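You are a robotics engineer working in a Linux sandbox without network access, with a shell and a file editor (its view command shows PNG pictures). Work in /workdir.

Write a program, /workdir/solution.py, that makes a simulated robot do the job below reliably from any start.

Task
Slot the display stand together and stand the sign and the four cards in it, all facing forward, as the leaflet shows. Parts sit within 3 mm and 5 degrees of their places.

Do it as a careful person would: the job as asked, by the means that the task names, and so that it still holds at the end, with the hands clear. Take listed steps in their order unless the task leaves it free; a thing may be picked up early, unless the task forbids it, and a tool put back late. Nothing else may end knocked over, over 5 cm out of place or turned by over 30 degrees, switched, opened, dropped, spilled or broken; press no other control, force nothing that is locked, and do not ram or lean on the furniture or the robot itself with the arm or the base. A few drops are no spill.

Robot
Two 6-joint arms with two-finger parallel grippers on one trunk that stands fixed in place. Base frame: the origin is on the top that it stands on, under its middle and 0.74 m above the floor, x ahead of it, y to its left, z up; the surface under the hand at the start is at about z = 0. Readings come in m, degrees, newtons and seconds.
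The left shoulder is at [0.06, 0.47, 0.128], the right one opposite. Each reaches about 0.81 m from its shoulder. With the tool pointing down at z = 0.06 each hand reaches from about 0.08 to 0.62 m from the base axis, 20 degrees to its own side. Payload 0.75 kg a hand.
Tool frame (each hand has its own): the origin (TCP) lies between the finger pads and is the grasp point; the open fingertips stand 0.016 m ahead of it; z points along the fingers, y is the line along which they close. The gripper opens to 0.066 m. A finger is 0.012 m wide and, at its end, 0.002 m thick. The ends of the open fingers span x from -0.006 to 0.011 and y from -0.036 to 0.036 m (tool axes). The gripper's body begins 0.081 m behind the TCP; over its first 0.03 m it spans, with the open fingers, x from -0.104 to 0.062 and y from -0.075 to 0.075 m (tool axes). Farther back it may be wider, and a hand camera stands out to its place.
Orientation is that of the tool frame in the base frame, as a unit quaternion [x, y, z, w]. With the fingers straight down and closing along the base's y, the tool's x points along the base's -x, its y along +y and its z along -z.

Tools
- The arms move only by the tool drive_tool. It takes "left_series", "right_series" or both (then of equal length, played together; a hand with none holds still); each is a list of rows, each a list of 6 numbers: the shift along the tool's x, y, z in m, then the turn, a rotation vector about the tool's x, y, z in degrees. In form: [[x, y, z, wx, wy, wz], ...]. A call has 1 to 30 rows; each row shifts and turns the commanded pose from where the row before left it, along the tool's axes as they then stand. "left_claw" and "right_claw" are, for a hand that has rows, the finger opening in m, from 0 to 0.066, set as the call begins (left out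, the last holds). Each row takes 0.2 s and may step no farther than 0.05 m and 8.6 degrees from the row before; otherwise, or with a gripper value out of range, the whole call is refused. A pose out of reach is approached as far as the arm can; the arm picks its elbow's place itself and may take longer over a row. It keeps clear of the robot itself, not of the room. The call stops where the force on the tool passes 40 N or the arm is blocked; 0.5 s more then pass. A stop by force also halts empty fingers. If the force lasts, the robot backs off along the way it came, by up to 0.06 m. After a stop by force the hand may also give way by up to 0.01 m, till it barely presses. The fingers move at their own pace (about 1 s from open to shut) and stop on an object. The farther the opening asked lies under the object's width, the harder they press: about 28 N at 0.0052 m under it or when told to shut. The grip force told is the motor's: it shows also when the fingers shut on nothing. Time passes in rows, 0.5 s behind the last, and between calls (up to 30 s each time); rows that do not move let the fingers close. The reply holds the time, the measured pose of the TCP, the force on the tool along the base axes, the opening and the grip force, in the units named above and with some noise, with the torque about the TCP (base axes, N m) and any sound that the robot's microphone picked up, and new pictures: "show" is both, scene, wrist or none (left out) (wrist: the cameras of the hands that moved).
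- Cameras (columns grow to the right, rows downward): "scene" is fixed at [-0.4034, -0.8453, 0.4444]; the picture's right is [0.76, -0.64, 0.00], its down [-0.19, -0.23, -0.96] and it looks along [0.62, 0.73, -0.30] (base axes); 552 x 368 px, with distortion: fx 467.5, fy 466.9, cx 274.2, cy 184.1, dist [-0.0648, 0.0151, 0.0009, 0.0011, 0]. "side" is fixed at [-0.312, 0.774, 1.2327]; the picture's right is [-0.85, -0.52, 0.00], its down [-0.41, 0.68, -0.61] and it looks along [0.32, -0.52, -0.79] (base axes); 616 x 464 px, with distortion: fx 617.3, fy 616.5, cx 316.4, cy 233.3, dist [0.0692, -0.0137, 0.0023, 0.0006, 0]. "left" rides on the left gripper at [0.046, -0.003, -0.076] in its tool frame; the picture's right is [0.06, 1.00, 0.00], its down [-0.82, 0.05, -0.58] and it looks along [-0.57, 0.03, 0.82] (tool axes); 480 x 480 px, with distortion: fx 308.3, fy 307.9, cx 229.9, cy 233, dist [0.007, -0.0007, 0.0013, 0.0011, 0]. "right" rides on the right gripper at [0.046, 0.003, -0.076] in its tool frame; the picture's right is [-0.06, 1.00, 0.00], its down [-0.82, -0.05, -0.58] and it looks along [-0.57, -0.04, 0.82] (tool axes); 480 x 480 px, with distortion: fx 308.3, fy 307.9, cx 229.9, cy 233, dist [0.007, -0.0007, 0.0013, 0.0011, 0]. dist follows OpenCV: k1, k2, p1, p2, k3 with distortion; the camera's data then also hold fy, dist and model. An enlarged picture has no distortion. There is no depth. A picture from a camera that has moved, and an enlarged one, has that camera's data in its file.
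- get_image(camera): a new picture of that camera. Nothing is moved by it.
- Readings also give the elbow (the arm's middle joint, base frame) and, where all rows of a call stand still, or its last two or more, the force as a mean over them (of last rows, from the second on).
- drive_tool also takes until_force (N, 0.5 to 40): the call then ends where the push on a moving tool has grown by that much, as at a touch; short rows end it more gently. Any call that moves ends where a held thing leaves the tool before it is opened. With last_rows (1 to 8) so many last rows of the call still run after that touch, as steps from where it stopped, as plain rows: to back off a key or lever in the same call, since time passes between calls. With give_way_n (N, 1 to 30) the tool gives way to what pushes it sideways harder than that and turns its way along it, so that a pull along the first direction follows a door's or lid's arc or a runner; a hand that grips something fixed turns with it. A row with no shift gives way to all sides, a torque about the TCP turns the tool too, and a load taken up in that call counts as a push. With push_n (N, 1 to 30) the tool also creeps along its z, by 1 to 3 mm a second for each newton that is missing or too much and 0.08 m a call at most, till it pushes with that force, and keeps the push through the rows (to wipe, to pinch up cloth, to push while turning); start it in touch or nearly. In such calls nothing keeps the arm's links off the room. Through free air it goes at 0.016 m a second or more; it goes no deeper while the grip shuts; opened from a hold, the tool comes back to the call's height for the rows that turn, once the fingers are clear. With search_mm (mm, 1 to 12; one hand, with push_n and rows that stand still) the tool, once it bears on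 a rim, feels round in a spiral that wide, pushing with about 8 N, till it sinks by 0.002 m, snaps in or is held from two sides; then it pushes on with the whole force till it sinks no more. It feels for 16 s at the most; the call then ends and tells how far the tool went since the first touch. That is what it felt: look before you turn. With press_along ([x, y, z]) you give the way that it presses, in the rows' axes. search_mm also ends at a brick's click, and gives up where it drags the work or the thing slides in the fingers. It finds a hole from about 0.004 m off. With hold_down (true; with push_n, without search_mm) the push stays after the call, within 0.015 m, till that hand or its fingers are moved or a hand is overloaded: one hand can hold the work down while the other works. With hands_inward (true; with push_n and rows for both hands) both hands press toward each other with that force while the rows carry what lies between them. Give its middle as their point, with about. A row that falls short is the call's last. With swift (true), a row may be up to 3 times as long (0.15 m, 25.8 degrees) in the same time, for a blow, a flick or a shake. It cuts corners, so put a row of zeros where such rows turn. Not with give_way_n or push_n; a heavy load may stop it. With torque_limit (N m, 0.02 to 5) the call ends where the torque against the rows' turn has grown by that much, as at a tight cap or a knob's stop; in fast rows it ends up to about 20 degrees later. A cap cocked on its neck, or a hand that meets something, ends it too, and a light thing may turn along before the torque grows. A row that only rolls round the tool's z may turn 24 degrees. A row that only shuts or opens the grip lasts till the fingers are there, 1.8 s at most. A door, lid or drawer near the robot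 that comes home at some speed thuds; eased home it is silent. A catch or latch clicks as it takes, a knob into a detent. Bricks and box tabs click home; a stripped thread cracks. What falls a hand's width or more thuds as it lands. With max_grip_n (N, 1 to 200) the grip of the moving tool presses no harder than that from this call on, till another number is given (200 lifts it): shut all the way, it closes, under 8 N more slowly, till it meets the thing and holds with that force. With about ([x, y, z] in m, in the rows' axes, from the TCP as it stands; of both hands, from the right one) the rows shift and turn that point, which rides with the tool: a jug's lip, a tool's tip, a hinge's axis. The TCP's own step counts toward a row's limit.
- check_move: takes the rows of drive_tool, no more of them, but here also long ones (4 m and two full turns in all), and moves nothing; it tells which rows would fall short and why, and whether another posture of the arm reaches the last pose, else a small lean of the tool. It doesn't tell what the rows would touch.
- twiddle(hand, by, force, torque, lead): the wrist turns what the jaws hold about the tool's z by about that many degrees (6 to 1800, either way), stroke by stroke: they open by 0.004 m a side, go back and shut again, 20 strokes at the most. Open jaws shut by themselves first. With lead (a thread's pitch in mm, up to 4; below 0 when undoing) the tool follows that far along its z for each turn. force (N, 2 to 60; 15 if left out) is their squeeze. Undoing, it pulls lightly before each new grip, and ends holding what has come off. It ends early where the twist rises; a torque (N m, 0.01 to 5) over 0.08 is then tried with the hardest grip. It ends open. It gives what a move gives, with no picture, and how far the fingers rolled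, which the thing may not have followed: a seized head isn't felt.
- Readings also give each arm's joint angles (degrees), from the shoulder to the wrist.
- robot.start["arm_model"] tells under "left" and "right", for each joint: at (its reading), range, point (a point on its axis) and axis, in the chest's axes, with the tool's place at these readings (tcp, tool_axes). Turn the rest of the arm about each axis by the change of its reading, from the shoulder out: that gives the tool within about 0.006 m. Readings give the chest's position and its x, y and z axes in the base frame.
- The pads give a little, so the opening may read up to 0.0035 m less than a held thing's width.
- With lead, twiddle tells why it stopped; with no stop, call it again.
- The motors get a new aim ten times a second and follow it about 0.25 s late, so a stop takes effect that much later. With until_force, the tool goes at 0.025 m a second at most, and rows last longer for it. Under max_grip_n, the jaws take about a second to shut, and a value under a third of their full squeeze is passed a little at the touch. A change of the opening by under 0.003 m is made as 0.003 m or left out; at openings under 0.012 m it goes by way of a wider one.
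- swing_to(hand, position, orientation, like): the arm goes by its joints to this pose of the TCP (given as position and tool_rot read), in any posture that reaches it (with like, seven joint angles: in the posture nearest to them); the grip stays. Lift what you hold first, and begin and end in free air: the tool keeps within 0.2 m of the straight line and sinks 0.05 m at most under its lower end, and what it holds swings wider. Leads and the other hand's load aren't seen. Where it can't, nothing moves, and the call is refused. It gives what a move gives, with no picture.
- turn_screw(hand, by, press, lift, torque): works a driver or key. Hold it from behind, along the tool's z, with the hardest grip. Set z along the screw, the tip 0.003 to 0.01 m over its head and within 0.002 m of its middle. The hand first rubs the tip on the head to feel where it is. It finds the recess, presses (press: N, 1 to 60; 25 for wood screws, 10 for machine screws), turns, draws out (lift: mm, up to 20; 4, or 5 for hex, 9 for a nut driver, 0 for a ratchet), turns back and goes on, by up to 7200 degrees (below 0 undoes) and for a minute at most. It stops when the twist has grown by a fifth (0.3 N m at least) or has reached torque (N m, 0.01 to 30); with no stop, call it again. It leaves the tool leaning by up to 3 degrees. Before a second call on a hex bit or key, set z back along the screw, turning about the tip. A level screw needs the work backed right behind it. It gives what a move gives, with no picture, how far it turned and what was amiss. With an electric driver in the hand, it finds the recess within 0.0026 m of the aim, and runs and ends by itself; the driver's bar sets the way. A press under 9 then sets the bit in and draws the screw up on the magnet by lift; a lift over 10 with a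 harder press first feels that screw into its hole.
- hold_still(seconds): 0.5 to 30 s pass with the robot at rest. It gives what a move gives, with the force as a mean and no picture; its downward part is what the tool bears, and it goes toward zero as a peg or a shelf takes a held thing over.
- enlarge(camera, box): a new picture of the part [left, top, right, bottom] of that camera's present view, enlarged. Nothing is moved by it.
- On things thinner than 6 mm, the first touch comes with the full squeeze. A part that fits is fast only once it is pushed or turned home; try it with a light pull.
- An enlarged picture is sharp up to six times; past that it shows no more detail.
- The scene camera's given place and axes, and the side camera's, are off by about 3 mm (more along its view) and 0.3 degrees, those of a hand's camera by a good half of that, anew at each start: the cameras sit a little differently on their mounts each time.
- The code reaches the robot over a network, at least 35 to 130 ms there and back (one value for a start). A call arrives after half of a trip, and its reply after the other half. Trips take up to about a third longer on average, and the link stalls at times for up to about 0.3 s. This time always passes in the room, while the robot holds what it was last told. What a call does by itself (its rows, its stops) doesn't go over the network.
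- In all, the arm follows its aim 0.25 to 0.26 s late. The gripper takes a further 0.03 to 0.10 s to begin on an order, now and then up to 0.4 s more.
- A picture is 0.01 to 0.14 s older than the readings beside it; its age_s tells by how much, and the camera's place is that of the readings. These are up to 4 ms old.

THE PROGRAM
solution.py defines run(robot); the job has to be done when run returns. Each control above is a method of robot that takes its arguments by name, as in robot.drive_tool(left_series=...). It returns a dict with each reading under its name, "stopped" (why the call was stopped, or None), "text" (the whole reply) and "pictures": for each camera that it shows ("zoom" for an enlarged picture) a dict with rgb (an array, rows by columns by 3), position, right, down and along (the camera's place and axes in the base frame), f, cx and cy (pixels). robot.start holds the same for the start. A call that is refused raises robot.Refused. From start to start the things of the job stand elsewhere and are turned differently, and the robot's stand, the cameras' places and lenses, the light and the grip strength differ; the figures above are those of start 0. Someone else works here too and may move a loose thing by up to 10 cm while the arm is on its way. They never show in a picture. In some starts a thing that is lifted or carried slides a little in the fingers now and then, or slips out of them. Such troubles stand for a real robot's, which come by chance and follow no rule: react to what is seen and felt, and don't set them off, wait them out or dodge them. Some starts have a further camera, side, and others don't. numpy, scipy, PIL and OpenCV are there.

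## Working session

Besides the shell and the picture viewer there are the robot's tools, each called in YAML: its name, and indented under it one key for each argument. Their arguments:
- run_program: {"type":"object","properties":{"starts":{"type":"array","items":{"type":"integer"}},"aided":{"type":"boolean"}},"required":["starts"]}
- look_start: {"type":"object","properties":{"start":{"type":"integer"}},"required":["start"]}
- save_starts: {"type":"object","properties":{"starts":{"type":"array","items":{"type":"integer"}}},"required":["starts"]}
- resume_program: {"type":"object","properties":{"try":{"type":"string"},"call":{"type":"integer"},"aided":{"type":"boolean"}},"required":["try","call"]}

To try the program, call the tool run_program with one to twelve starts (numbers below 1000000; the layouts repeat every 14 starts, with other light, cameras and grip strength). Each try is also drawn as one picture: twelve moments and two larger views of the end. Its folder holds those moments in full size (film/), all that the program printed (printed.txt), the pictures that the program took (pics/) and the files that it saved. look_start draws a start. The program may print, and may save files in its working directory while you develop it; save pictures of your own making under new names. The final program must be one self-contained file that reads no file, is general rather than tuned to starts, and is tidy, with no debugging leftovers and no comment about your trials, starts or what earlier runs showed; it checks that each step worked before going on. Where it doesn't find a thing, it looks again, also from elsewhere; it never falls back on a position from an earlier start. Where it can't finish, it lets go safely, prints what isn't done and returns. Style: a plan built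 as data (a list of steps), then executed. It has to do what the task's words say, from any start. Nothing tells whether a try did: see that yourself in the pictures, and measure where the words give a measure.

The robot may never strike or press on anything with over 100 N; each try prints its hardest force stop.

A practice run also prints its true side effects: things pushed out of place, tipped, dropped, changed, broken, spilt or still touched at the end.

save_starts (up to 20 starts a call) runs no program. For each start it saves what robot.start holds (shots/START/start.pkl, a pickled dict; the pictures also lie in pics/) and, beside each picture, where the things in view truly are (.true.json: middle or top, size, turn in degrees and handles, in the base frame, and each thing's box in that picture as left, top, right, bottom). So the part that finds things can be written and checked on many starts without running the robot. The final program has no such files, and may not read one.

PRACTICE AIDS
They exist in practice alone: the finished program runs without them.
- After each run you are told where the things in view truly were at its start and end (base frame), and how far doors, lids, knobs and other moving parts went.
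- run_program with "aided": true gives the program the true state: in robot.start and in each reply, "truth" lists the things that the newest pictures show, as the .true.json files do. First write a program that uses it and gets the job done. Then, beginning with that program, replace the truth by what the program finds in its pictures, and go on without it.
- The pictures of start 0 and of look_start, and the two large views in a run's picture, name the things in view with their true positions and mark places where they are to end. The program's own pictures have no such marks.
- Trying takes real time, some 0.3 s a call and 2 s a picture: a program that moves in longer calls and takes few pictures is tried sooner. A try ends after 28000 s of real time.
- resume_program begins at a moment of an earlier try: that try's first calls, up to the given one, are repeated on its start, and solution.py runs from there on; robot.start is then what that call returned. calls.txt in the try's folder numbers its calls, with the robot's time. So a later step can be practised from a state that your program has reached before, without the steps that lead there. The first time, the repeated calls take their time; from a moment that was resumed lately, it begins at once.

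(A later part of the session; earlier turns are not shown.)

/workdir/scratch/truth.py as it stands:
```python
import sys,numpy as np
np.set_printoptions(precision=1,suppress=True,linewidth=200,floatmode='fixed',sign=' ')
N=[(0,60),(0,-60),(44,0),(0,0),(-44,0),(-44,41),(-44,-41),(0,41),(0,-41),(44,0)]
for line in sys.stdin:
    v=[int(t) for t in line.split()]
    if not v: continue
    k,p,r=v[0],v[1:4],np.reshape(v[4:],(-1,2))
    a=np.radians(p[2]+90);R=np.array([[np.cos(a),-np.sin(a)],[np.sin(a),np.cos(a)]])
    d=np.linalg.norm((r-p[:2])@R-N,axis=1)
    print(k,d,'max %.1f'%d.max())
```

run_program:
  starts: [171,172,173,174,175,176,177,178,179,180,182,237]

```text
start 171: the program ran to its end; ended at 667 s after 498 calls; force stops 0; side effects: none; picture: runs/041_start171/film.png
truly, at the start (base frame, m): oak plinth middle [0.179, 0.002, 0.01], turned -87.0 degrees; stepped cheek middle [0.191, 0.281, 0.054], turned -86.0 degrees; stepped cheek middle [0.195, 0.211, 0.054], turned -86.0 degrees; slotted ledge middle [-0.019, 0.236, 0.019], turned -85.0 degrees; slotted ledge middle [0.038, 0.236, 0.019], turned -88.0 degrees; slotted ledge middle [0.094, 0.235, 0.019], turned -85.0 degrees; green stall card middle [0.072, -0.312, 0.061], turned -93.0 degrees; pink stall card middle [0.007, -0.202, 0.061], turned -93.0 degrees; purple stall card middle [0.002, -0.308, 0.061], turned -93.0 degrees; yellow stall card middle [0.077, -0.206, 0.061], turned -93.0 degrees; stall sign middle [0.148, -0.262, 0.069], turned -93.0 degrees; letter i type block middle [0.377, 0.495, 0.02], turned -98.0 degrees; letter b type block middle [0.377, 0.429, 0.02], turned -96.0 degrees; brass wedge middle [0.441, 0.495, 0.018], turned -95.0 degrees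; letter m type block middle [0.313, 0.495, 0.02], turned -87.0 degrees; type board middle [0.345, 0.462, 0.004], turned -90.0 degrees
truly, at the end (base frame, m): oak plinth middle [0.179, 0.003, 0.01], turned -87.0 degrees; stepped cheek middle [0.176, 0.063, 0.054], turned -87.0 degrees; stepped cheek middle [0.182, -0.057, 0.054], turned -87.0 degrees; slotted ledge middle [0.223, 0.006, 0.098], turned -87.0 degrees; slotted ledge middle [0.179, 0.003, 0.068], turned -87.0 degrees; slotted ledge middle [0.135, 0.001, 0.038], turned -87.0 degrees; green stall card middle [0.133, 0.042, 0.09], turned -87.0 degrees; pink stall card middle [0.137, -0.04, 0.09], turned -87.0 degrees; purple stall card middle [0.178, 0.043, 0.12], turned -87.0 degrees; yellow stall card middle [0.181, -0.038, 0.12], turned -87.0 degrees; stall sign middle [0.224, 0.006, 0.158], turned -87.0 degrees; stall card rack middle [0.077, -0.26, 0.01], turned -93.0 degrees; stand parts board middle [0.112, 0.243, 0.01], turned -86.0 degrees; green t-shirt middle [0.304, -0.292, 0.023], its own corners (two of the hem, then the upper outer ends) [[0.215, -0.312, 0.002], [0.285, -0.371, 0.015], [0.359, -0.38, 0.011], [0.269, -0.191, 0.001]], the middle of its top edge [0.411, -0.325, 0.014], 24% lying open; lantern post middle [0.25, -0.517, 0.065], turned -90.0 degrees; crescent type block middle [0.249, 0.429, 0.02], turned -86.0 degrees
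The stand is together, with the sign and the four cards in it.

start 172: the program ran to its end; ended at 700 s after 508 calls; force stops 0; side effects: none; picture: runs/041_start172/film.png
truly, at the start (base frame, m): oak plinth middle [0.164, -0.014, 0.01], turned -82.0 degrees; stepped cheek middle [0.191, 0.269, 0.054], turned -89.0 degrees; stepped cheek middle [0.192, 0.199, 0.054], turned -89.0 degrees; slotted ledge middle [-0.021, 0.235, 0.019], turned -88.0 degrees; slotted ledge middle [0.035, 0.232, 0.019], turned -91.0 degrees; slotted ledge middle [0.091, 0.229, 0.019], turned -88.0 degrees; green stall card middle [0.061, -0.304, 0.061], turned -94.0 degrees; pink stall card middle [-0.001, -0.193, 0.061], turned -94.0 degrees; purple stall card middle [-0.009, -0.299, 0.061], turned -94.0 degrees; yellow stall card middle [0.069, -0.198, 0.061], turned -94.0 degrees; stall sign middle [0.138, -0.257, 0.069], turned -94.0 degrees; letter i type block middle [0.377, 0.495, 0.02], turned -98.0 degrees; letter b type block middle [0.377, 0.429, 0.02], turned -96.0 degrees; brass wedge middle [0.441, 0.495, 0.018], turned -95.0 degrees; green t-shirt middle [0.304, -0.292, 0.023], its own corners (two of the hem, then the upper outer ends) [[0.215, -0.312, 0.002], [0.285, -0.371, 0.015], [0.359, -0.38, 0.011], [0.269, -0.191, 0.001]], the middle of its top edge [0.411, -0.325, 0.014], 24% lying open; letter m type block middle [0.313, 0.495, 0.02], turned -87.0 degrees
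truly, at the end (base frame, m): oak plinth middle [0.164, -0.015, 0.01], turned -82.0 degrees; stepped cheek middle [0.156, 0.045, 0.054], turned -82.0 degrees; stepped cheek middle [0.172, -0.074, 0.054], turned -83.0 degrees; slotted ledge middle [0.208, -0.009, 0.098], turned -83.0 degrees; slotted ledge middle [0.165, -0.015, 0.068], turned -82.0 degrees; slotted ledge middle [0.121, -0.021, 0.038], turned -82.0 degrees; green stall card middle [0.115, 0.021, 0.09], turned -82.0 degrees; pink stall card middle [0.126, -0.061, 0.09], turned -82.0 degrees; purple stall card middle [0.159, 0.026, 0.12], turned -82.0 degrees; yellow stall card middle [0.17, -0.055, 0.12], turned -83.0 degrees; stall sign middle [0.209, -0.008, 0.158], turned -83.0 degrees; stall card rack middle [0.067, -0.252, 0.01], turned -94.0 degrees; stand parts board middle [0.111, 0.233, 0.01], turned -89.0 degrees; green t-shirt middle [0.304, -0.292, 0.023], its own corners (two of the hem, then the upper outer ends) [[0.215, -0.312, 0.002], [0.285, -0.371, 0.015], [0.359, -0.38, 0.011], [0.269, -0.191, 0.001]], the middle of its top edge [0.411, -0.325, 0.014], 24% lying open; lantern post middle [0.25, -0.517, 0.065], turned -90.0 degrees; lantern post middle [0.305, -0.517, 0.065], turned -90.0 degrees
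The stand is together, with the sign and the four cards in it.

start 173: the program ran to its end; ended at 686 s after 458 calls; force stops 0; side effects: none; picture: runs/041_start173/film.png
truly, at the start (base frame, m): oak plinth middle [0.174, -0.01, 0.01], turned -87.0 degrees; stepped cheek middle [0.212, 0.268, 0.054], turned -97.0 degrees; stepped cheek middle [0.204, 0.198, 0.054], turned -97.0 degrees; slotted ledge middle [-0.002, 0.262, 0.019], turned -96.0 degrees; slotted ledge middle [0.053, 0.251, 0.019], turned -99.0 degrees; slotted ledge middle [0.108, 0.241, 0.019], turned -95.0 degrees; green stall card middle [0.061, -0.31, 0.061], turned -93.0 degrees; pink stall card middle [-0.003, -0.2, 0.061], turned -93.0 degrees; purple stall card middle [-0.009, -0.306, 0.061], turned -93.0 degrees; yellow stall card middle [0.067, -0.204, 0.061], turned -93.0 degrees; stall sign middle [0.138, -0.261, 0.069], turned -93.0 degrees; lantern post middle [0.305, -0.517, 0.065], turned -90.0 degrees; purple lantern panel middle [0.356, -0.545, 0.057], turned -90.0 degrees; green lantern panel middle [0.39, -0.545, 0.057], turned -90.0 degrees; purple lantern panel middle [0.424, -0.545, 0.057], turned -90.0 degrees; letter i type block middle [0.377, 0.495, 0.02], turned -98.0 degrees
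truly, at the end (base frame, m): oak plinth middle [0.174, -0.01, 0.01], turned -87.0 degrees; stepped cheek middle [0.171, 0.05, 0.054], turned -87.0 degrees; stepped cheek middle [0.177, -0.07, 0.054], turned -87.0 degrees; slotted ledge middle [0.219, -0.008, 0.098], turned -87.0 degrees; slotted ledge middle [0.175, -0.01, 0.068], turned -87.0 degrees; slotted ledge middle [0.131, -0.012, 0.038], turned -87.0 degrees; green stall card middle [0.128, 0.028, 0.09], turned -87.0 degrees; pink stall card middle [0.133, -0.053, 0.09], turned -87.0 degrees; purple stall card middle [0.172, 0.031, 0.12], turned -87.0 degrees; yellow stall card middle [0.177, -0.052, 0.12], turned -87.0 degrees; stall sign middle [0.219, -0.008, 0.158], turned -87.0 degrees; stall card rack middle [0.066, -0.258, 0.01], turned -93.0 degrees; stand parts board middle [0.128, 0.243, 0.01], turned -97.0 degrees; green t-shirt middle [0.304, -0.292, 0.023], its own corners (two of the hem, then the upper outer ends) [[0.215, -0.312, 0.002], [0.285, -0.371, 0.015], [0.359, -0.38, 0.011], [0.269, -0.191, 0.001]], the middle of its top edge [0.411, -0.325, 0.014], 24% lying open; lantern post middle [0.25, -0.517, 0.065], turned -90.0 degrees; lantern post middle [0.305, -0.517, 0.065], turned -90.0 degrees
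middle ledge, attempt 1: the middle ledge is not where it was
The stand is together, with the sign and the four cards in it.

start 174: the program ran to its end; ended at 615 s after 447 calls; force stops 0; side effects: none; picture: runs/041_start174/film.png
truly, at the start (base frame, m): oak plinth middle [0.181, -0.008, 0.01], turned -95.0 degrees; stepped cheek middle [0.202, 0.288, 0.054], turned -83.0 degrees; stepped cheek middle [0.21, 0.219, 0.054], turned -83.0 degrees; slotted ledge middle [-0.005, 0.231, 0.019], turned -82.0 degrees; slotted ledge middle [0.051, 0.234, 0.019], turned -85.0 degrees; slotted ledge middle [0.107, 0.237, 0.019], turned -81.0 degrees; green stall card middle [0.08, -0.312, 0.061], turned -88.0 degrees; pink stall card middle [0.007, -0.208, 0.061], turned -88.0 degrees; purple stall card middle [0.01, -0.314, 0.061], turned -88.0 degrees; yellow stall card middle [0.077, -0.206, 0.061], turned -88.0 degrees; stall sign middle [0.152, -0.256, 0.069], turned -88.0 degrees; lantern post middle [0.305, -0.517, 0.065], turned -90.0 degrees; lantern post middle [0.25, -0.517, 0.065], turned -90.0 degrees; purple lantern panel middle [0.356, -0.545, 0.057], turned -90.0 degrees; lantern post middle [0.305, -0.573, 0.065], turned -90.0 degrees; green lantern panel middle [0.39, -0.545, 0.057], turned -90.0 degrees
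truly, at the end (base frame, m): oak plinth middle [0.181, -0.007, 0.01], turned -95.0 degrees; stepped cheek middle [0.187, 0.053, 0.054], turned -96.0 degrees; stepped cheek middle [0.176, -0.066, 0.054], turned -96.0 degrees; slotted ledge middle [0.226, -0.011, 0.098], turned -95.0 degrees; slotted ledge middle [0.182, -0.006, 0.068], turned -95.0 degrees; slotted ledge middle [0.138, -0.002, 0.038], turned -96.0 degrees; green stall card middle [0.142, 0.039, 0.09], turned -95.0 degrees; pink stall card middle [0.133, -0.043, 0.09], turned -96.0 degrees; purple stall card middle [0.186, 0.035, 0.12], turned -96.0 degrees; yellow stall card middle [0.177, -0.047, 0.12], turned -95.0 degrees; stall sign middle [0.225, -0.011, 0.158], turned -95.0 degrees; stall card rack middle [0.08, -0.259, 0.01], turned -88.0 degrees; stand parts board middle [0.127, 0.244, 0.01], turned -83.0 degrees; green t-shirt middle [0.304, -0.292, 0.023], its own corners (two of the hem, then the upper outer ends) [[0.215, -0.312, 0.002], [0.285, -0.371, 0.015], [0.359, -0.38, 0.011], [0.269, -0.191, 0.001]], the middle of its top edge [0.411, -0.325, 0.014], 24% lying open; lantern post middle [0.25, -0.517, 0.065], turned -90.0 degrees; crescent type block middle [0.249, 0.429, 0.02], turned -86.0 degrees
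The stand is together, with the sign and the four cards in it.

start 175: the program ran to its end; ended at 635 s after 462 calls; force stops 0; side effects: none; picture: runs/041_start175/film.png
truly, at the start (base frame, m): oak plinth middle [0.165, -0.013, 0.01], turned -89.0 degrees; stepped cheek middle [0.209, 0.27, 0.054], turned -94.0 degrees; stepped cheek middle [0.204, 0.2, 0.054], turned -94.0 degrees; slotted ledge middle [-0.005, 0.253, 0.019], turned -93.0 degrees; slotted ledge middle [0.051, 0.245, 0.019], turned -96.0 degrees; slotted ledge middle [0.106, 0.238, 0.019], turned -92.0 degrees; green stall card middle [0.081, -0.311, 0.061], turned -97.0 degrees; pink stall card middle [0.024, -0.198, 0.061], turned -97.0 degrees; purple stall card middle [0.012, -0.303, 0.061], turned -97.0 degrees; yellow stall card middle [0.094, -0.206, 0.061], turned -97.0 degrees; stall sign middle [0.16, -0.268, 0.069], turned -97.0 degrees; lantern post middle [0.305, -0.517, 0.065], turned -90.0 degrees; letter i type block middle [0.377, 0.495, 0.02], turned -98.0 degrees; letter b type block middle [0.377, 0.429, 0.02], turned -96.0 degrees; brass wedge middle [0.441, 0.495, 0.018], turned -95.0 degrees; lantern post middle [0.25, -0.517, 0.065], turned -90.0 degrees
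truly, at the end (base frame, m): oak plinth middle [0.165, -0.01, 0.01], turned -89.0 degrees; stepped cheek middle [0.164, 0.05, 0.054], turned -89.0 degrees; stepped cheek middle [0.165, -0.07, 0.054], turned -89.0 degrees; slotted ledge middle [0.209, -0.01, 0.098], turned -89.0 degrees; slotted ledge middle [0.165, -0.01, 0.068], turned -89.0 degrees; slotted ledge middle [0.121, -0.01, 0.038], turned -89.0 degrees; green stall card middle [0.121, 0.031, 0.09], turned -89.0 degrees; pink stall card middle [0.122, -0.051, 0.09], turned -89.0 degrees; purple stall card middle [0.164, 0.031, 0.12], turned -89.0 degrees; yellow stall card middle [0.166, -0.05, 0.12], turned -89.0 degrees; stall sign middle [0.208, -0.01, 0.158], turned -89.0 degrees; stall card rack middle [0.089, -0.26, 0.01], turned -97.0 degrees; stand parts board middle [0.127, 0.24, 0.01], turned -94.0 degrees; green t-shirt middle [0.304, -0.292, 0.023], its own corners (two of the hem, then the upper outer ends) [[0.215, -0.312, 0.002], [0.285, -0.371, 0.015], [0.359, -0.38, 0.011], [0.269, -0.191, 0.001]], the middle of its top edge [0.411, -0.325, 0.014], 24% lying open; lantern post middle [0.25, -0.517, 0.065], turned -90.0 degrees; lantern post middle [0.305, -0.517, 0.065], turned -90.0 degrees
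middle ledge, attempt 1: the middle ledge is not where it was
The stand is together, with the sign and the four cards in it.

start 176: the program ran to its end; ended at 592 s after 442 calls; force stops 0; side effects: none; picture: runs/041_start176/film.png
truly, at the start (base frame, m): oak plinth middle [0.151, -0.011, 0.01], turned -90.0 degrees; stepped cheek middle [0.196, 0.266, 0.054], turned -91.0 degrees; stepped cheek middle [0.195, 0.196, 0.054], turned -91.0 degrees; slotted ledge middle [-0.017, 0.239, 0.019], turned -90.0 degrees; slotted ledge middle [0.039, 0.234, 0.019], turned -93.0 degrees; slotted ledge middle [0.095, 0.229, 0.019], turned -90.0 degrees; green stall card middle [0.064, -0.301, 0.061], turned -93.0 degrees; pink stall card middle [0.0, -0.191, 0.061], turned -93.0 degrees; purple stall card middle [-0.006, -0.297, 0.061], turned -93.0 degrees; yellow stall card middle [0.07, -0.195, 0.061], turned -93.0 degrees; stall sign middle [0.14, -0.252, 0.069], turned -93.0 degrees; letter i type block middle [0.377, 0.495, 0.02], turned -98.0 degrees; letter b type block middle [0.377, 0.429, 0.02], turned -96.0 degrees; brass wedge middle [0.441, 0.495, 0.018], turned -95.0 degrees; letter m type block middle [0.313, 0.495, 0.02], turned -87.0 degrees; type board middle [0.345, 0.462, 0.004], turned -90.0 degrees
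truly, at the end (base frame, m): oak plinth middle [0.15, -0.01, 0.01], turned -90.0 degrees; stepped cheek middle [0.151, 0.05, 0.054], turned -90.0 degrees; stepped cheek middle [0.15, -0.07, 0.054], turned -90.0 degrees; slotted ledge middle [0.194, -0.01, 0.098], turned -90.0 degrees; slotted ledge middle [0.151, -0.01, 0.068], turned -90.0 degrees; slotted ledge middle [0.107, -0.01, 0.038], turned -90.0 degrees; green stall card middle [0.107, 0.032, 0.09], turned -90.0 degrees; pink stall card middle [0.106, -0.05, 0.09], turned -90.0 degrees; purple stall card middle [0.151, 0.031, 0.12], turned -91.0 degrees; yellow stall card middle [0.151, -0.051, 0.12], turned -90.0 degrees; stall sign middle [0.193, -0.011, 0.158], turned -90.0 degrees; stall card rack middle [0.068, -0.248, 0.01], turned -93.0 degrees; stand parts board middle [0.115, 0.233, 0.01], turned -91.0 degrees; green t-shirt middle [0.304, -0.292, 0.023], its own corners (two of the hem, then the upper outer ends) [[0.215, -0.312, 0.002], [0.285, -0.371, 0.015], [0.359, -0.38, 0.011], [0.269, -0.191, 0.001]], the middle of its top edge [0.411, -0.325, 0.014], 24% lying open; lantern post middle [0.25, -0.517, 0.065], turned -90.0 degrees; crescent type block middle [0.249, 0.429, 0.02], turned -86.0 degrees
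The stand is together, with the sign and the four cards in it.

start 177: the program ran to its end; ended at 557 s after 403 calls; force stops 0; side effects: none; picture: runs/041_start177/film.png
truly, at the start (base frame, m): oak plinth middle [0.185, -0.006, 0.01], turned -90.0 degrees; stepped cheek middle [0.195, 0.28, 0.054], turned -85.0 degrees; stepped cheek middle [0.201, 0.21, 0.054], turned -85.0 degrees; slotted ledge middle [-0.014, 0.231, 0.019], turned -84.0 degrees; slotted ledge middle [0.042, 0.232, 0.019], turned -87.0 degrees; slotted ledge middle [0.098, 0.232, 0.019], turned -84.0 degrees; green stall card middle [0.062, -0.303, 0.061], turned -94.0 degrees; pink stall card middle [0.0, -0.192, 0.061], turned -94.0 degrees; purple stall card middle [-0.008, -0.298, 0.061], turned -94.0 degrees; yellow stall card middle [0.07, -0.198, 0.061], turned -94.0 degrees; stall sign middle [0.139, -0.256, 0.069], turned -94.0 degrees; letter i type block middle [0.377, 0.495, 0.02], turned -98.0 degrees; letter b type block middle [0.377, 0.429, 0.02], turned -96.0 degrees; brass wedge middle [0.441, 0.495, 0.018], turned -95.0 degrees; green t-shirt middle [0.304, -0.292, 0.023], its own corners (two of the hem, then the upper outer ends) [[0.215, -0.312, 0.002], [0.285, -0.371, 0.015], [0.359, -0.38, 0.011], [0.269, -0.191, 0.001]], the middle of its top edge [0.411, -0.325, 0.014], 24% lying open; letter m type block middle [0.313, 0.495, 0.02], turned -87.0 degrees
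truly, at the end (base frame, m): oak plinth middle [0.185, -0.006, 0.01], turned -90.0 degrees; stepped cheek middle [0.185, 0.054, 0.054], turned -90.0 degrees; stepped cheek middle [0.186, -0.066, 0.054], turned -90.0 degrees; slotted ledge middle [0.23, -0.006, 0.098], turned -90.0 degrees; slotted ledge middle [0.186, -0.006, 0.068], turned -90.0 degrees; slotted ledge middle [0.142, -0.006, 0.038], turned -90.0 degrees; green stall card middle [0.142, 0.035, 0.09], turned -90.0 degrees; pink stall card middle [0.142, -0.047, 0.09], turned -90.0 degrees; purple stall card middle [0.186, 0.034, 0.12], turned -90.0 degrees; yellow stall card middle [0.187, -0.047, 0.12], turned -90.0 degrees; stall sign middle [0.229, -0.006, 0.158], turned -90.0 degrees; stall card rack middle [0.068, -0.251, 0.01], turned -94.0 degrees; stand parts board middle [0.118, 0.238, 0.01], turned -85.0 degrees; green t-shirt middle [0.304, -0.292, 0.023], its own corners (two of the hem, then the upper outer ends) [[0.215, -0.312, 0.002], [0.285, -0.371, 0.015], [0.359, -0.38, 0.011], [0.269, -0.191, 0.001]], the middle of its top edge [0.411, -0.325, 0.014], 24% lying open; lantern post middle [0.25, -0.517, 0.065], turned -90.0 degrees; crescent type block middle [0.249, 0.429, 0.02], turned -86.0 degrees
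The stand is together, with the sign and the four cards in it.

start 178: the program ran to its end; ended at 457 s after 336 calls; force stops 0; side effects: none; picture: runs/041_start178/film.png
truly, at the start (base frame, m): oak plinth middle [0.165, -0.002, 0.01], turned -86.0 degrees; stepped cheek middle [0.212, 0.28, 0.054], turned -88.0 degrees; stepped cheek middle [0.215, 0.21, 0.054], turned -88.0 degrees; slotted ledge middle [0.002, 0.242, 0.019], turned -87.0 degrees; slotted ledge middle [0.058, 0.24, 0.019], turned -90.0 degrees; slotted ledge middle [0.114, 0.238, 0.019], turned -87.0 degrees; green stall card middle [0.097, -0.294, 0.061], turned -89.0 degrees; pink stall card middle [0.024, -0.189, 0.061], turned -89.0 degrees; purple stall card middle [0.027, -0.295, 0.061], turned -89.0 degrees; yellow stall card middle [0.094, -0.188, 0.061], turned -89.0 degrees; stall sign middle [0.169, -0.239, 0.069], turned -89.0 degrees; display stand leaflet middle [0.546, -0.118, 0.133], turned -92.0 degrees; green t-shirt middle [0.304, -0.292, 0.023], its own corners (two of the hem, then the upper outer ends) [[0.215, -0.312, 0.002], [0.285, -0.371, 0.015], [0.359, -0.38, 0.011], [0.269, -0.191, 0.001]], the middle of its top edge [0.411, -0.325, 0.014], 24% lying open; lantern post middle [0.305, -0.517, 0.065], turned -90.0 degrees; lantern post middle [0.25, -0.517, 0.065], turned -90.0 degrees; stand parts board middle [0.134, 0.242, 0.01], turned -88.0 degrees
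truly, at the end (base frame, m): oak plinth middle [0.165, -0.001, 0.01], turned -86.0 degrees; stepped cheek middle [0.161, 0.059, 0.054], turned -86.0 degrees; stepped cheek middle [0.17, -0.061, 0.054], turned -86.0 degrees; slotted ledge middle [0.21, 0.002, 0.098], turned -86.0 degrees; slotted ledge middle [0.166, -0.001, 0.068], turned -86.0 degrees; slotted ledge middle [0.122, -0.004, 0.038], turned -86.0 degrees; green stall card middle [0.119, 0.038, 0.09], turned -86.0 degrees; pink stall card middle [0.125, -0.044, 0.09], turned -86.0 degrees; purple stall card middle [0.163, 0.041, 0.12], turned -86.0 degrees; yellow stall card middle [0.169, -0.041, 0.12], turned -86.0 degrees; stall sign middle [0.21, 0.003, 0.158], turned -86.0 degrees; stall card rack middle [0.098, -0.241, 0.01], turned -88.0 degrees; stand parts board middle [0.134, 0.242, 0.01], turned -88.0 degrees; green t-shirt middle [0.304, -0.292, 0.023], its own corners (two of the hem, then the upper outer ends) [[0.215, -0.312, 0.002], [0.285, -0.371, 0.015], [0.359, -0.38, 0.011], [0.269, -0.191, 0.001]], the middle of its top edge [0.411, -0.325, 0.014], 24% lying open; lantern post middle [0.25, -0.517, 0.065], turned -90.0 degrees; crescent type block middle [0.249, 0.429, 0.02], turned -86.0 degrees
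The stand is together, with the sign and the four cards in it.

start 179: the program ran to its end; ended at 630 s after 465 calls; force stops 0; side effects: none; picture: runs/041_start179/film.png
truly, at the start (base frame, m): oak plinth middle [0.186, -0.013, 0.01], turned -87.0 degrees; stepped cheek middle [0.201, 0.275, 0.054], turned -94.0 degrees; stepped cheek middle [0.196, 0.205, 0.054], turned -94.0 degrees; slotted ledge middle [-0.012, 0.26, 0.019], turned -93.0 degrees; slotted ledge middle [0.043, 0.252, 0.019], turned -96.0 degrees; slotted ledge middle [0.099, 0.243, 0.019], turned -93.0 degrees; green stall card middle [0.072, -0.306, 0.061], turned -95.0 degrees; pink stall card middle [0.012, -0.194, 0.061], turned -95.0 degrees; purple stall card middle [0.002, -0.299, 0.061], turned -95.0 degrees; yellow stall card middle [0.082, -0.2, 0.061], turned -95.0 degrees; stall sign middle [0.15, -0.26, 0.069], turned -95.0 degrees; lantern post middle [0.305, -0.517, 0.065], turned -90.0 degrees; letter i type block middle [0.377, 0.495, 0.02], turned -98.0 degrees; letter b type block middle [0.377, 0.429, 0.02], turned -96.0 degrees; brass wedge middle [0.441, 0.495, 0.018], turned -95.0 degrees; lantern post middle [0.25, -0.517, 0.065], turned -90.0 degrees
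truly, at the end (base frame, m): oak plinth middle [0.187, -0.013, 0.01], turned -87.0 degrees; stepped cheek middle [0.184, 0.047, 0.054], turned -87.0 degrees; stepped cheek middle [0.19, -0.072, 0.054], turned -87.0 degrees; slotted ledge middle [0.231, -0.01, 0.098], turned -87.0 degrees; slotted ledge middle [0.188, -0.012, 0.068], turned -87.0 degrees; slotted ledge middle [0.144, -0.015, 0.038], turned -87.0 degrees; green stall card middle [0.142, 0.026, 0.09], turned -87.0 degrees; pink stall card middle [0.146, -0.056, 0.09], turned -87.0 degrees; purple stall card middle [0.185, 0.029, 0.12], turned -87.0 degrees; yellow stall card middle [0.19, -0.053, 0.12], turned -87.0 degrees; stall sign middle [0.23, -0.01, 0.158], turned -87.0 degrees; stall card rack middle [0.08, -0.255, 0.01], turned -95.0 degrees; stand parts board middle [0.119, 0.246, 0.01], turned -94.0 degrees; green t-shirt middle [0.304, -0.292, 0.023], its own corners (two of the hem, then the upper outer ends) [[0.215, -0.312, 0.002], [0.285, -0.371, 0.015], [0.359, -0.38, 0.011], [0.269, -0.191, 0.001]], the middle of its top edge [0.411, -0.325, 0.014], 24% lying open; lantern post middle [0.25, -0.517, 0.065], turned -90.0 degrees; crescent type block middle [0.249, 0.429, 0.02], turned -86.0 degrees
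The stand is together, with the sign and the four cards in it.

start 180: the program ran to its end; ended at 563 s after 394 calls; force stops 0; side effects: none; picture: runs/041_start180/film.png
truly, at the start (base frame, m): oak plinth middle [0.138, -0.006, 0.01], turned -88.0 degrees; stepped cheek middle [0.205, 0.275, 0.054], turned -88.0 degrees; stepped cheek middle [0.208, 0.206, 0.054], turned -88.0 degrees; slotted ledge middle [-0.006, 0.235, 0.019], turned -87.0 degrees; slotted ledge middle [0.051, 0.234, 0.019], turned -90.0 degrees; slotted ledge middle [0.107, 0.232, 0.019], turned -86.0 degrees; green stall card middle [0.065, -0.299, 0.061], turned -100.0 degrees; pink stall card middle [0.014, -0.183, 0.061], turned -100.0 degrees; purple stall card middle [-0.004, -0.288, 0.061], turned -100.0 degrees; yellow stall card middle [0.083, -0.195, 0.061], turned -100.0 degrees; stall sign middle [0.146, -0.259, 0.069], turned -100.0 degrees; lantern post middle [0.305, -0.517, 0.065], turned -90.0 degrees; purple lantern panel middle [0.356, -0.545, 0.057], turned -90.0 degrees; green lantern panel middle [0.39, -0.545, 0.057], turned -90.0 degrees; lantern post middle [0.25, -0.517, 0.065], turned -90.0 degrees; purple lantern panel middle [0.424, -0.545, 0.057], turned -90.0 degrees
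truly, at the end (base frame, m): oak plinth middle [0.138, -0.005, 0.01], turned -87.0 degrees; stepped cheek middle [0.136, 0.055, 0.054], turned -87.0 degrees; stepped cheek middle [0.141, -0.065, 0.054], turned -87.0 degrees; slotted ledge middle [0.182, -0.003, 0.098], turned -88.0 degrees; slotted ledge middle [0.139, -0.004, 0.068], turned -87.0 degrees; slotted ledge middle [0.094, -0.006, 0.038], turned -87.0 degrees; green stall card middle [0.093, 0.035, 0.09], turned -88.0 degrees; pink stall card middle [0.097, -0.047, 0.09], turned -87.0 degrees; purple stall card middle [0.137, 0.037, 0.12], turned -87.0 degrees; yellow stall card middle [0.141, -0.045, 0.12], turned -87.0 degrees; stall sign middle [0.181, -0.003, 0.158], turned -88.0 degrees; stall card rack middle [0.076, -0.248, 0.01], turned -99.0 degrees; stand parts board middle [0.126, 0.238, 0.01], turned -87.0 degrees; green t-shirt middle [0.304, -0.292, 0.023], its own corners (two of the hem, then the upper outer ends) [[0.215, -0.312, 0.002], [0.285, -0.371, 0.015], [0.359, -0.38, 0.011], [0.269, -0.191, 0.001]], the middle of its top edge [0.411, -0.325, 0.014], 24% lying open; lantern post middle [0.25, -0.517, 0.065], turned -90.0 degrees; crescent type block middle [0.249, 0.429, 0.02], turned -86.0 degrees
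front ledge, attempt 1: the front ledge is not where it was
The stand is together, with the sign and the four cards in it.

start 182: the program ran to its end; ended at 779 s after 573 calls; force stops 0; side effects: none; picture: runs/041_start182/film.png
truly, at the start (base frame, m): oak plinth middle [0.183, -0.014, 0.01], turned -104.0 degrees; stepped cheek middle [0.191, 0.271, 0.054], turned -87.0 degrees; stepped cheek middle [0.195, 0.201, 0.054], turned -87.0 degrees; slotted ledge middle [-0.019, 0.23, 0.019], turned -86.0 degrees; slotted ledge middle [0.037, 0.228, 0.019], turned -89.0 degrees; slotted ledge middle [0.093, 0.227, 0.019], turned -86.0 degrees; green stall card middle [0.077, -0.311, 0.061], turned -96.0 degrees; pink stall card middle [0.019, -0.198, 0.061], turned -96.0 degrees; purple stall card middle [0.008, -0.304, 0.061], turned -96.0 degrees; yellow stall card middle [0.089, -0.206, 0.061], turned -96.0 degrees; stall sign middle [0.156, -0.267, 0.069], turned -96.0 degrees; lantern post middle [0.305, -0.517, 0.065], turned -90.0 degrees; letter i type block middle [0.377, 0.495, 0.02], turned -98.0 degrees; letter b type block middle [0.377, 0.429, 0.02], turned -96.0 degrees; brass wedge middle [0.441, 0.495, 0.018], turned -95.0 degrees; purple lantern panel middle [0.356, -0.545, 0.057], turned -90.0 degrees
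truly, at the end (base frame, m): oak plinth middle [0.184, -0.011, 0.01], turned -104.0 degrees; stepped cheek middle [0.199, 0.047, 0.054], turned -104.0 degrees; stepped cheek middle [0.169, -0.069, 0.054], turned -104.0 degrees; slotted ledge middle [0.227, -0.022, 0.098], turned -104.0 degrees; slotted ledge middle [0.184, -0.011, 0.068], turned -104.0 degrees; slotted ledge middle [0.142, -0.001, 0.038], turned -104.0 degrees; green stall card middle [0.151, 0.04, 0.09], turned -104.0 degrees; pink stall card middle [0.131, -0.04, 0.09], turned -104.0 degrees; purple stall card middle [0.194, 0.029, 0.12], turned -104.0 degrees; yellow stall card middle [0.175, -0.05, 0.12], turned -104.0 degrees; stall sign middle [0.228, -0.022, 0.158], turned -104.0 degrees; stall card rack middle [0.085, -0.259, 0.01], turned -95.0 degrees; stand parts board middle [0.113, 0.232, 0.01], turned -87.0 degrees; green t-shirt middle [0.304, -0.292, 0.023], its own corners (two of the hem, then the upper outer ends) [[0.215, -0.312, 0.002], [0.285, -0.371, 0.015], [0.359, -0.38, 0.011], [0.269, -0.191, 0.001]], the middle of its top edge [0.411, -0.325, 0.014], 24% lying open; lantern post middle [0.25, -0.517, 0.065], turned -90.0 degrees; lantern post middle [0.305, -0.517, 0.065], turned -90.0 degrees
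The stand is together, with the sign and the four cards in it.

start 237: the program ran to its end; ended at 580 s after 409 calls; force stops 0; side effects: none; picture: runs/041_start237/film.png
truly, at the start (base frame, m): oak plinth middle [0.197, 0.001, 0.01], turned -83.0 degrees; stepped cheek middle [0.198, 0.288, 0.054], turned -90.0 degrees; stepped cheek middle [0.198, 0.218, 0.054], turned -90.0 degrees; slotted ledge middle [-0.014, 0.259, 0.019], turned -89.0 degrees; slotted ledge middle [0.042, 0.254, 0.019], turned -92.0 degrees; slotted ledge middle [0.098, 0.25, 0.019], turned -89.0 degrees; green stall card middle [0.088, -0.299, 0.061], turned -88.0 degrees; pink stall card middle [0.015, -0.195, 0.061], turned -88.0 degrees; purple stall card middle [0.018, -0.301, 0.061], turned -88.0 degrees; yellow stall card middle [0.085, -0.193, 0.061], turned -88.0 degrees; stall sign middle [0.16, -0.244, 0.069], turned -88.0 degrees; letter i type block middle [0.377, 0.495, 0.02], turned -98.0 degrees; letter b type block middle [0.377, 0.429, 0.02], turned -96.0 degrees; brass wedge middle [0.441, 0.495, 0.018], turned -95.0 degrees; letter m type block middle [0.313, 0.495, 0.02], turned -87.0 degrees; letter a type block middle [0.313, 0.429, 0.02], turned -93.0 degrees
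truly, at the end (base frame, m): oak plinth middle [0.197, 0.002, 0.01], turned -83.0 degrees; stepped cheek middle [0.19, 0.062, 0.054], turned -83.0 degrees; stepped cheek middle [0.205, -0.057, 0.054], turned -83.0 degrees; slotted ledge middle [0.241, 0.007, 0.098], turned -83.0 degrees; slotted ledge middle [0.198, 0.003, 0.068], turned -83.0 degrees; slotted ledge middle [0.154, -0.003, 0.038], turned -83.0 degrees; green stall card middle [0.149, 0.038, 0.09], turned -83.0 degrees; pink stall card middle [0.159, -0.044, 0.09], turned -83.0 degrees; purple stall card middle [0.193, 0.043, 0.12], turned -83.0 degrees; yellow stall card middle [0.203, -0.038, 0.12], turned -83.0 degrees; stall sign middle [0.241, 0.006, 0.158], turned -83.0 degrees; stall card rack middle [0.089, -0.247, 0.01], turned -88.0 degrees; stand parts board middle [0.118, 0.254, 0.01], turned -90.0 degrees; green t-shirt middle [0.304, -0.292, 0.023], its own corners (two of the hem, then the upper outer ends) [[0.215, -0.312, 0.002], [0.285, -0.371, 0.015], [0.359, -0.38, 0.011], [0.269, -0.191, 0.001]], the middle of its top edge [0.411, -0.325, 0.014], 24% lying open; lantern post middle [0.25, -0.517, 0.065], turned -90.0 degrees; crescent type block middle [0.249, 0.429, 0.02], turned -86.0 degrees
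The stand is together, with the sign and the four cards in it.
```

```bash
cd /workdir && python3 scratch/truth.py <<'E'
171 179 3 -87 176 63 182 -57 223 6 179 3 135 1 133 42 137 -40 178 43 181 -38 224 6
172 164 -15 -82 156 45 172 -74 208 -9 165 -15 121 -21 115 21 126 -61 159 26 170 -55 209 -8
173 174 -10 -87 171 50 177 -70 219 -8 175 -10 131 -12 128 28 133 -53 172 31 177 -52 219 -8
174 181 -7 -95 187 53 176 -66 226 -11 182 -6 138 -2 142 39 133 -43 186 35 177 -47 225 -11
175 165 -10 -89 164 50 165 -70 209 -10 165 -10 121 -10 121 31 122 -51 164 31 166 -50 208 -10
176 150 -10 -90 151 50 150 -70 194 -10 151 -10 107 -10 107 32 106 -50 151 31 151 -51 193 -11
177 185 -6 -90 185 54 186 -66 230 -6 186 -6 142 -6 142 35 142 -47 186 34 187 -47 229 -6
178 165 -1 -86 161 59 170 -61 210 2 166 -1 122 -4 119 38 125 -44 163 41 169 -41 210 3
179 187 -13 -87 184 47 190 -72 231 -10 188 -12 144 -15 142 26 146 -56 185 29 190 -53 230 -10
180 138 -5 -87 136 55 141 -65 182 -3 139 -4 94 -6 93 35 97 -47 137 37 141 -45 181 -3
182 184 -11 -104 199 47 169 -69 227 -22 184 -11 142 -1 151 40 131 -40 194 29 175 -50 228 -22
237 197 2 -83 190 62 205 -57 241 7 198 3 154 -3 149 38 159 -44 193 43 203 -38 241 6
E
```

```text
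171 [ 0.2  0.2  0.7  0.0  0.3  0.4  0.3  1.5  0.2  1.3] max 1.5
172 [ 0.7  0.5  0.4  1.0  0.6  1.5  0.7  0.8  0.7  1.7] max 1.7
173 [ 0.2  0.2  1.1  1.0  1.0  0.6  0.8  0.2  1.4  1.1] max 1.4
174 [ 0.8  0.8  1.2  1.4  1.4  1.8  1.2  1.8  0.9  0.2] max 1.8
175 [ 0.0  1.0  0.8  0.0  0.8  1.0  0.8  0.3  1.0  1.3] max 1.3
176 [ 1.0  0.0  0.0  1.0  1.0  1.4  1.0  1.0  1.0  1.4] max 1.4
177 [ 0.0  1.0  1.0  1.0  1.0  1.0  1.0  1.4  2.0  0.0] max 2.0
178 [ 0.2  0.8  1.1  1.0  0.9  1.4  1.4  1.4  1.5  1.4] max 1.5
179 [ 0.2  0.9  0.7  1.4  1.0  1.1  0.8  1.1  1.3  1.2] max 1.4
180 [ 1.1  0.2  0.3  1.4  1.3  1.7  1.5  1.6  1.3  1.0] max 1.7
182 [ 0.5  0.5  0.5  0.0  0.9  0.6  0.4  0.2  1.2  1.4] max 1.4
237 [ 0.5  0.9  0.5  1.4  0.8  0.9  0.7  1.0  1.2  1.4] max 1.4
```

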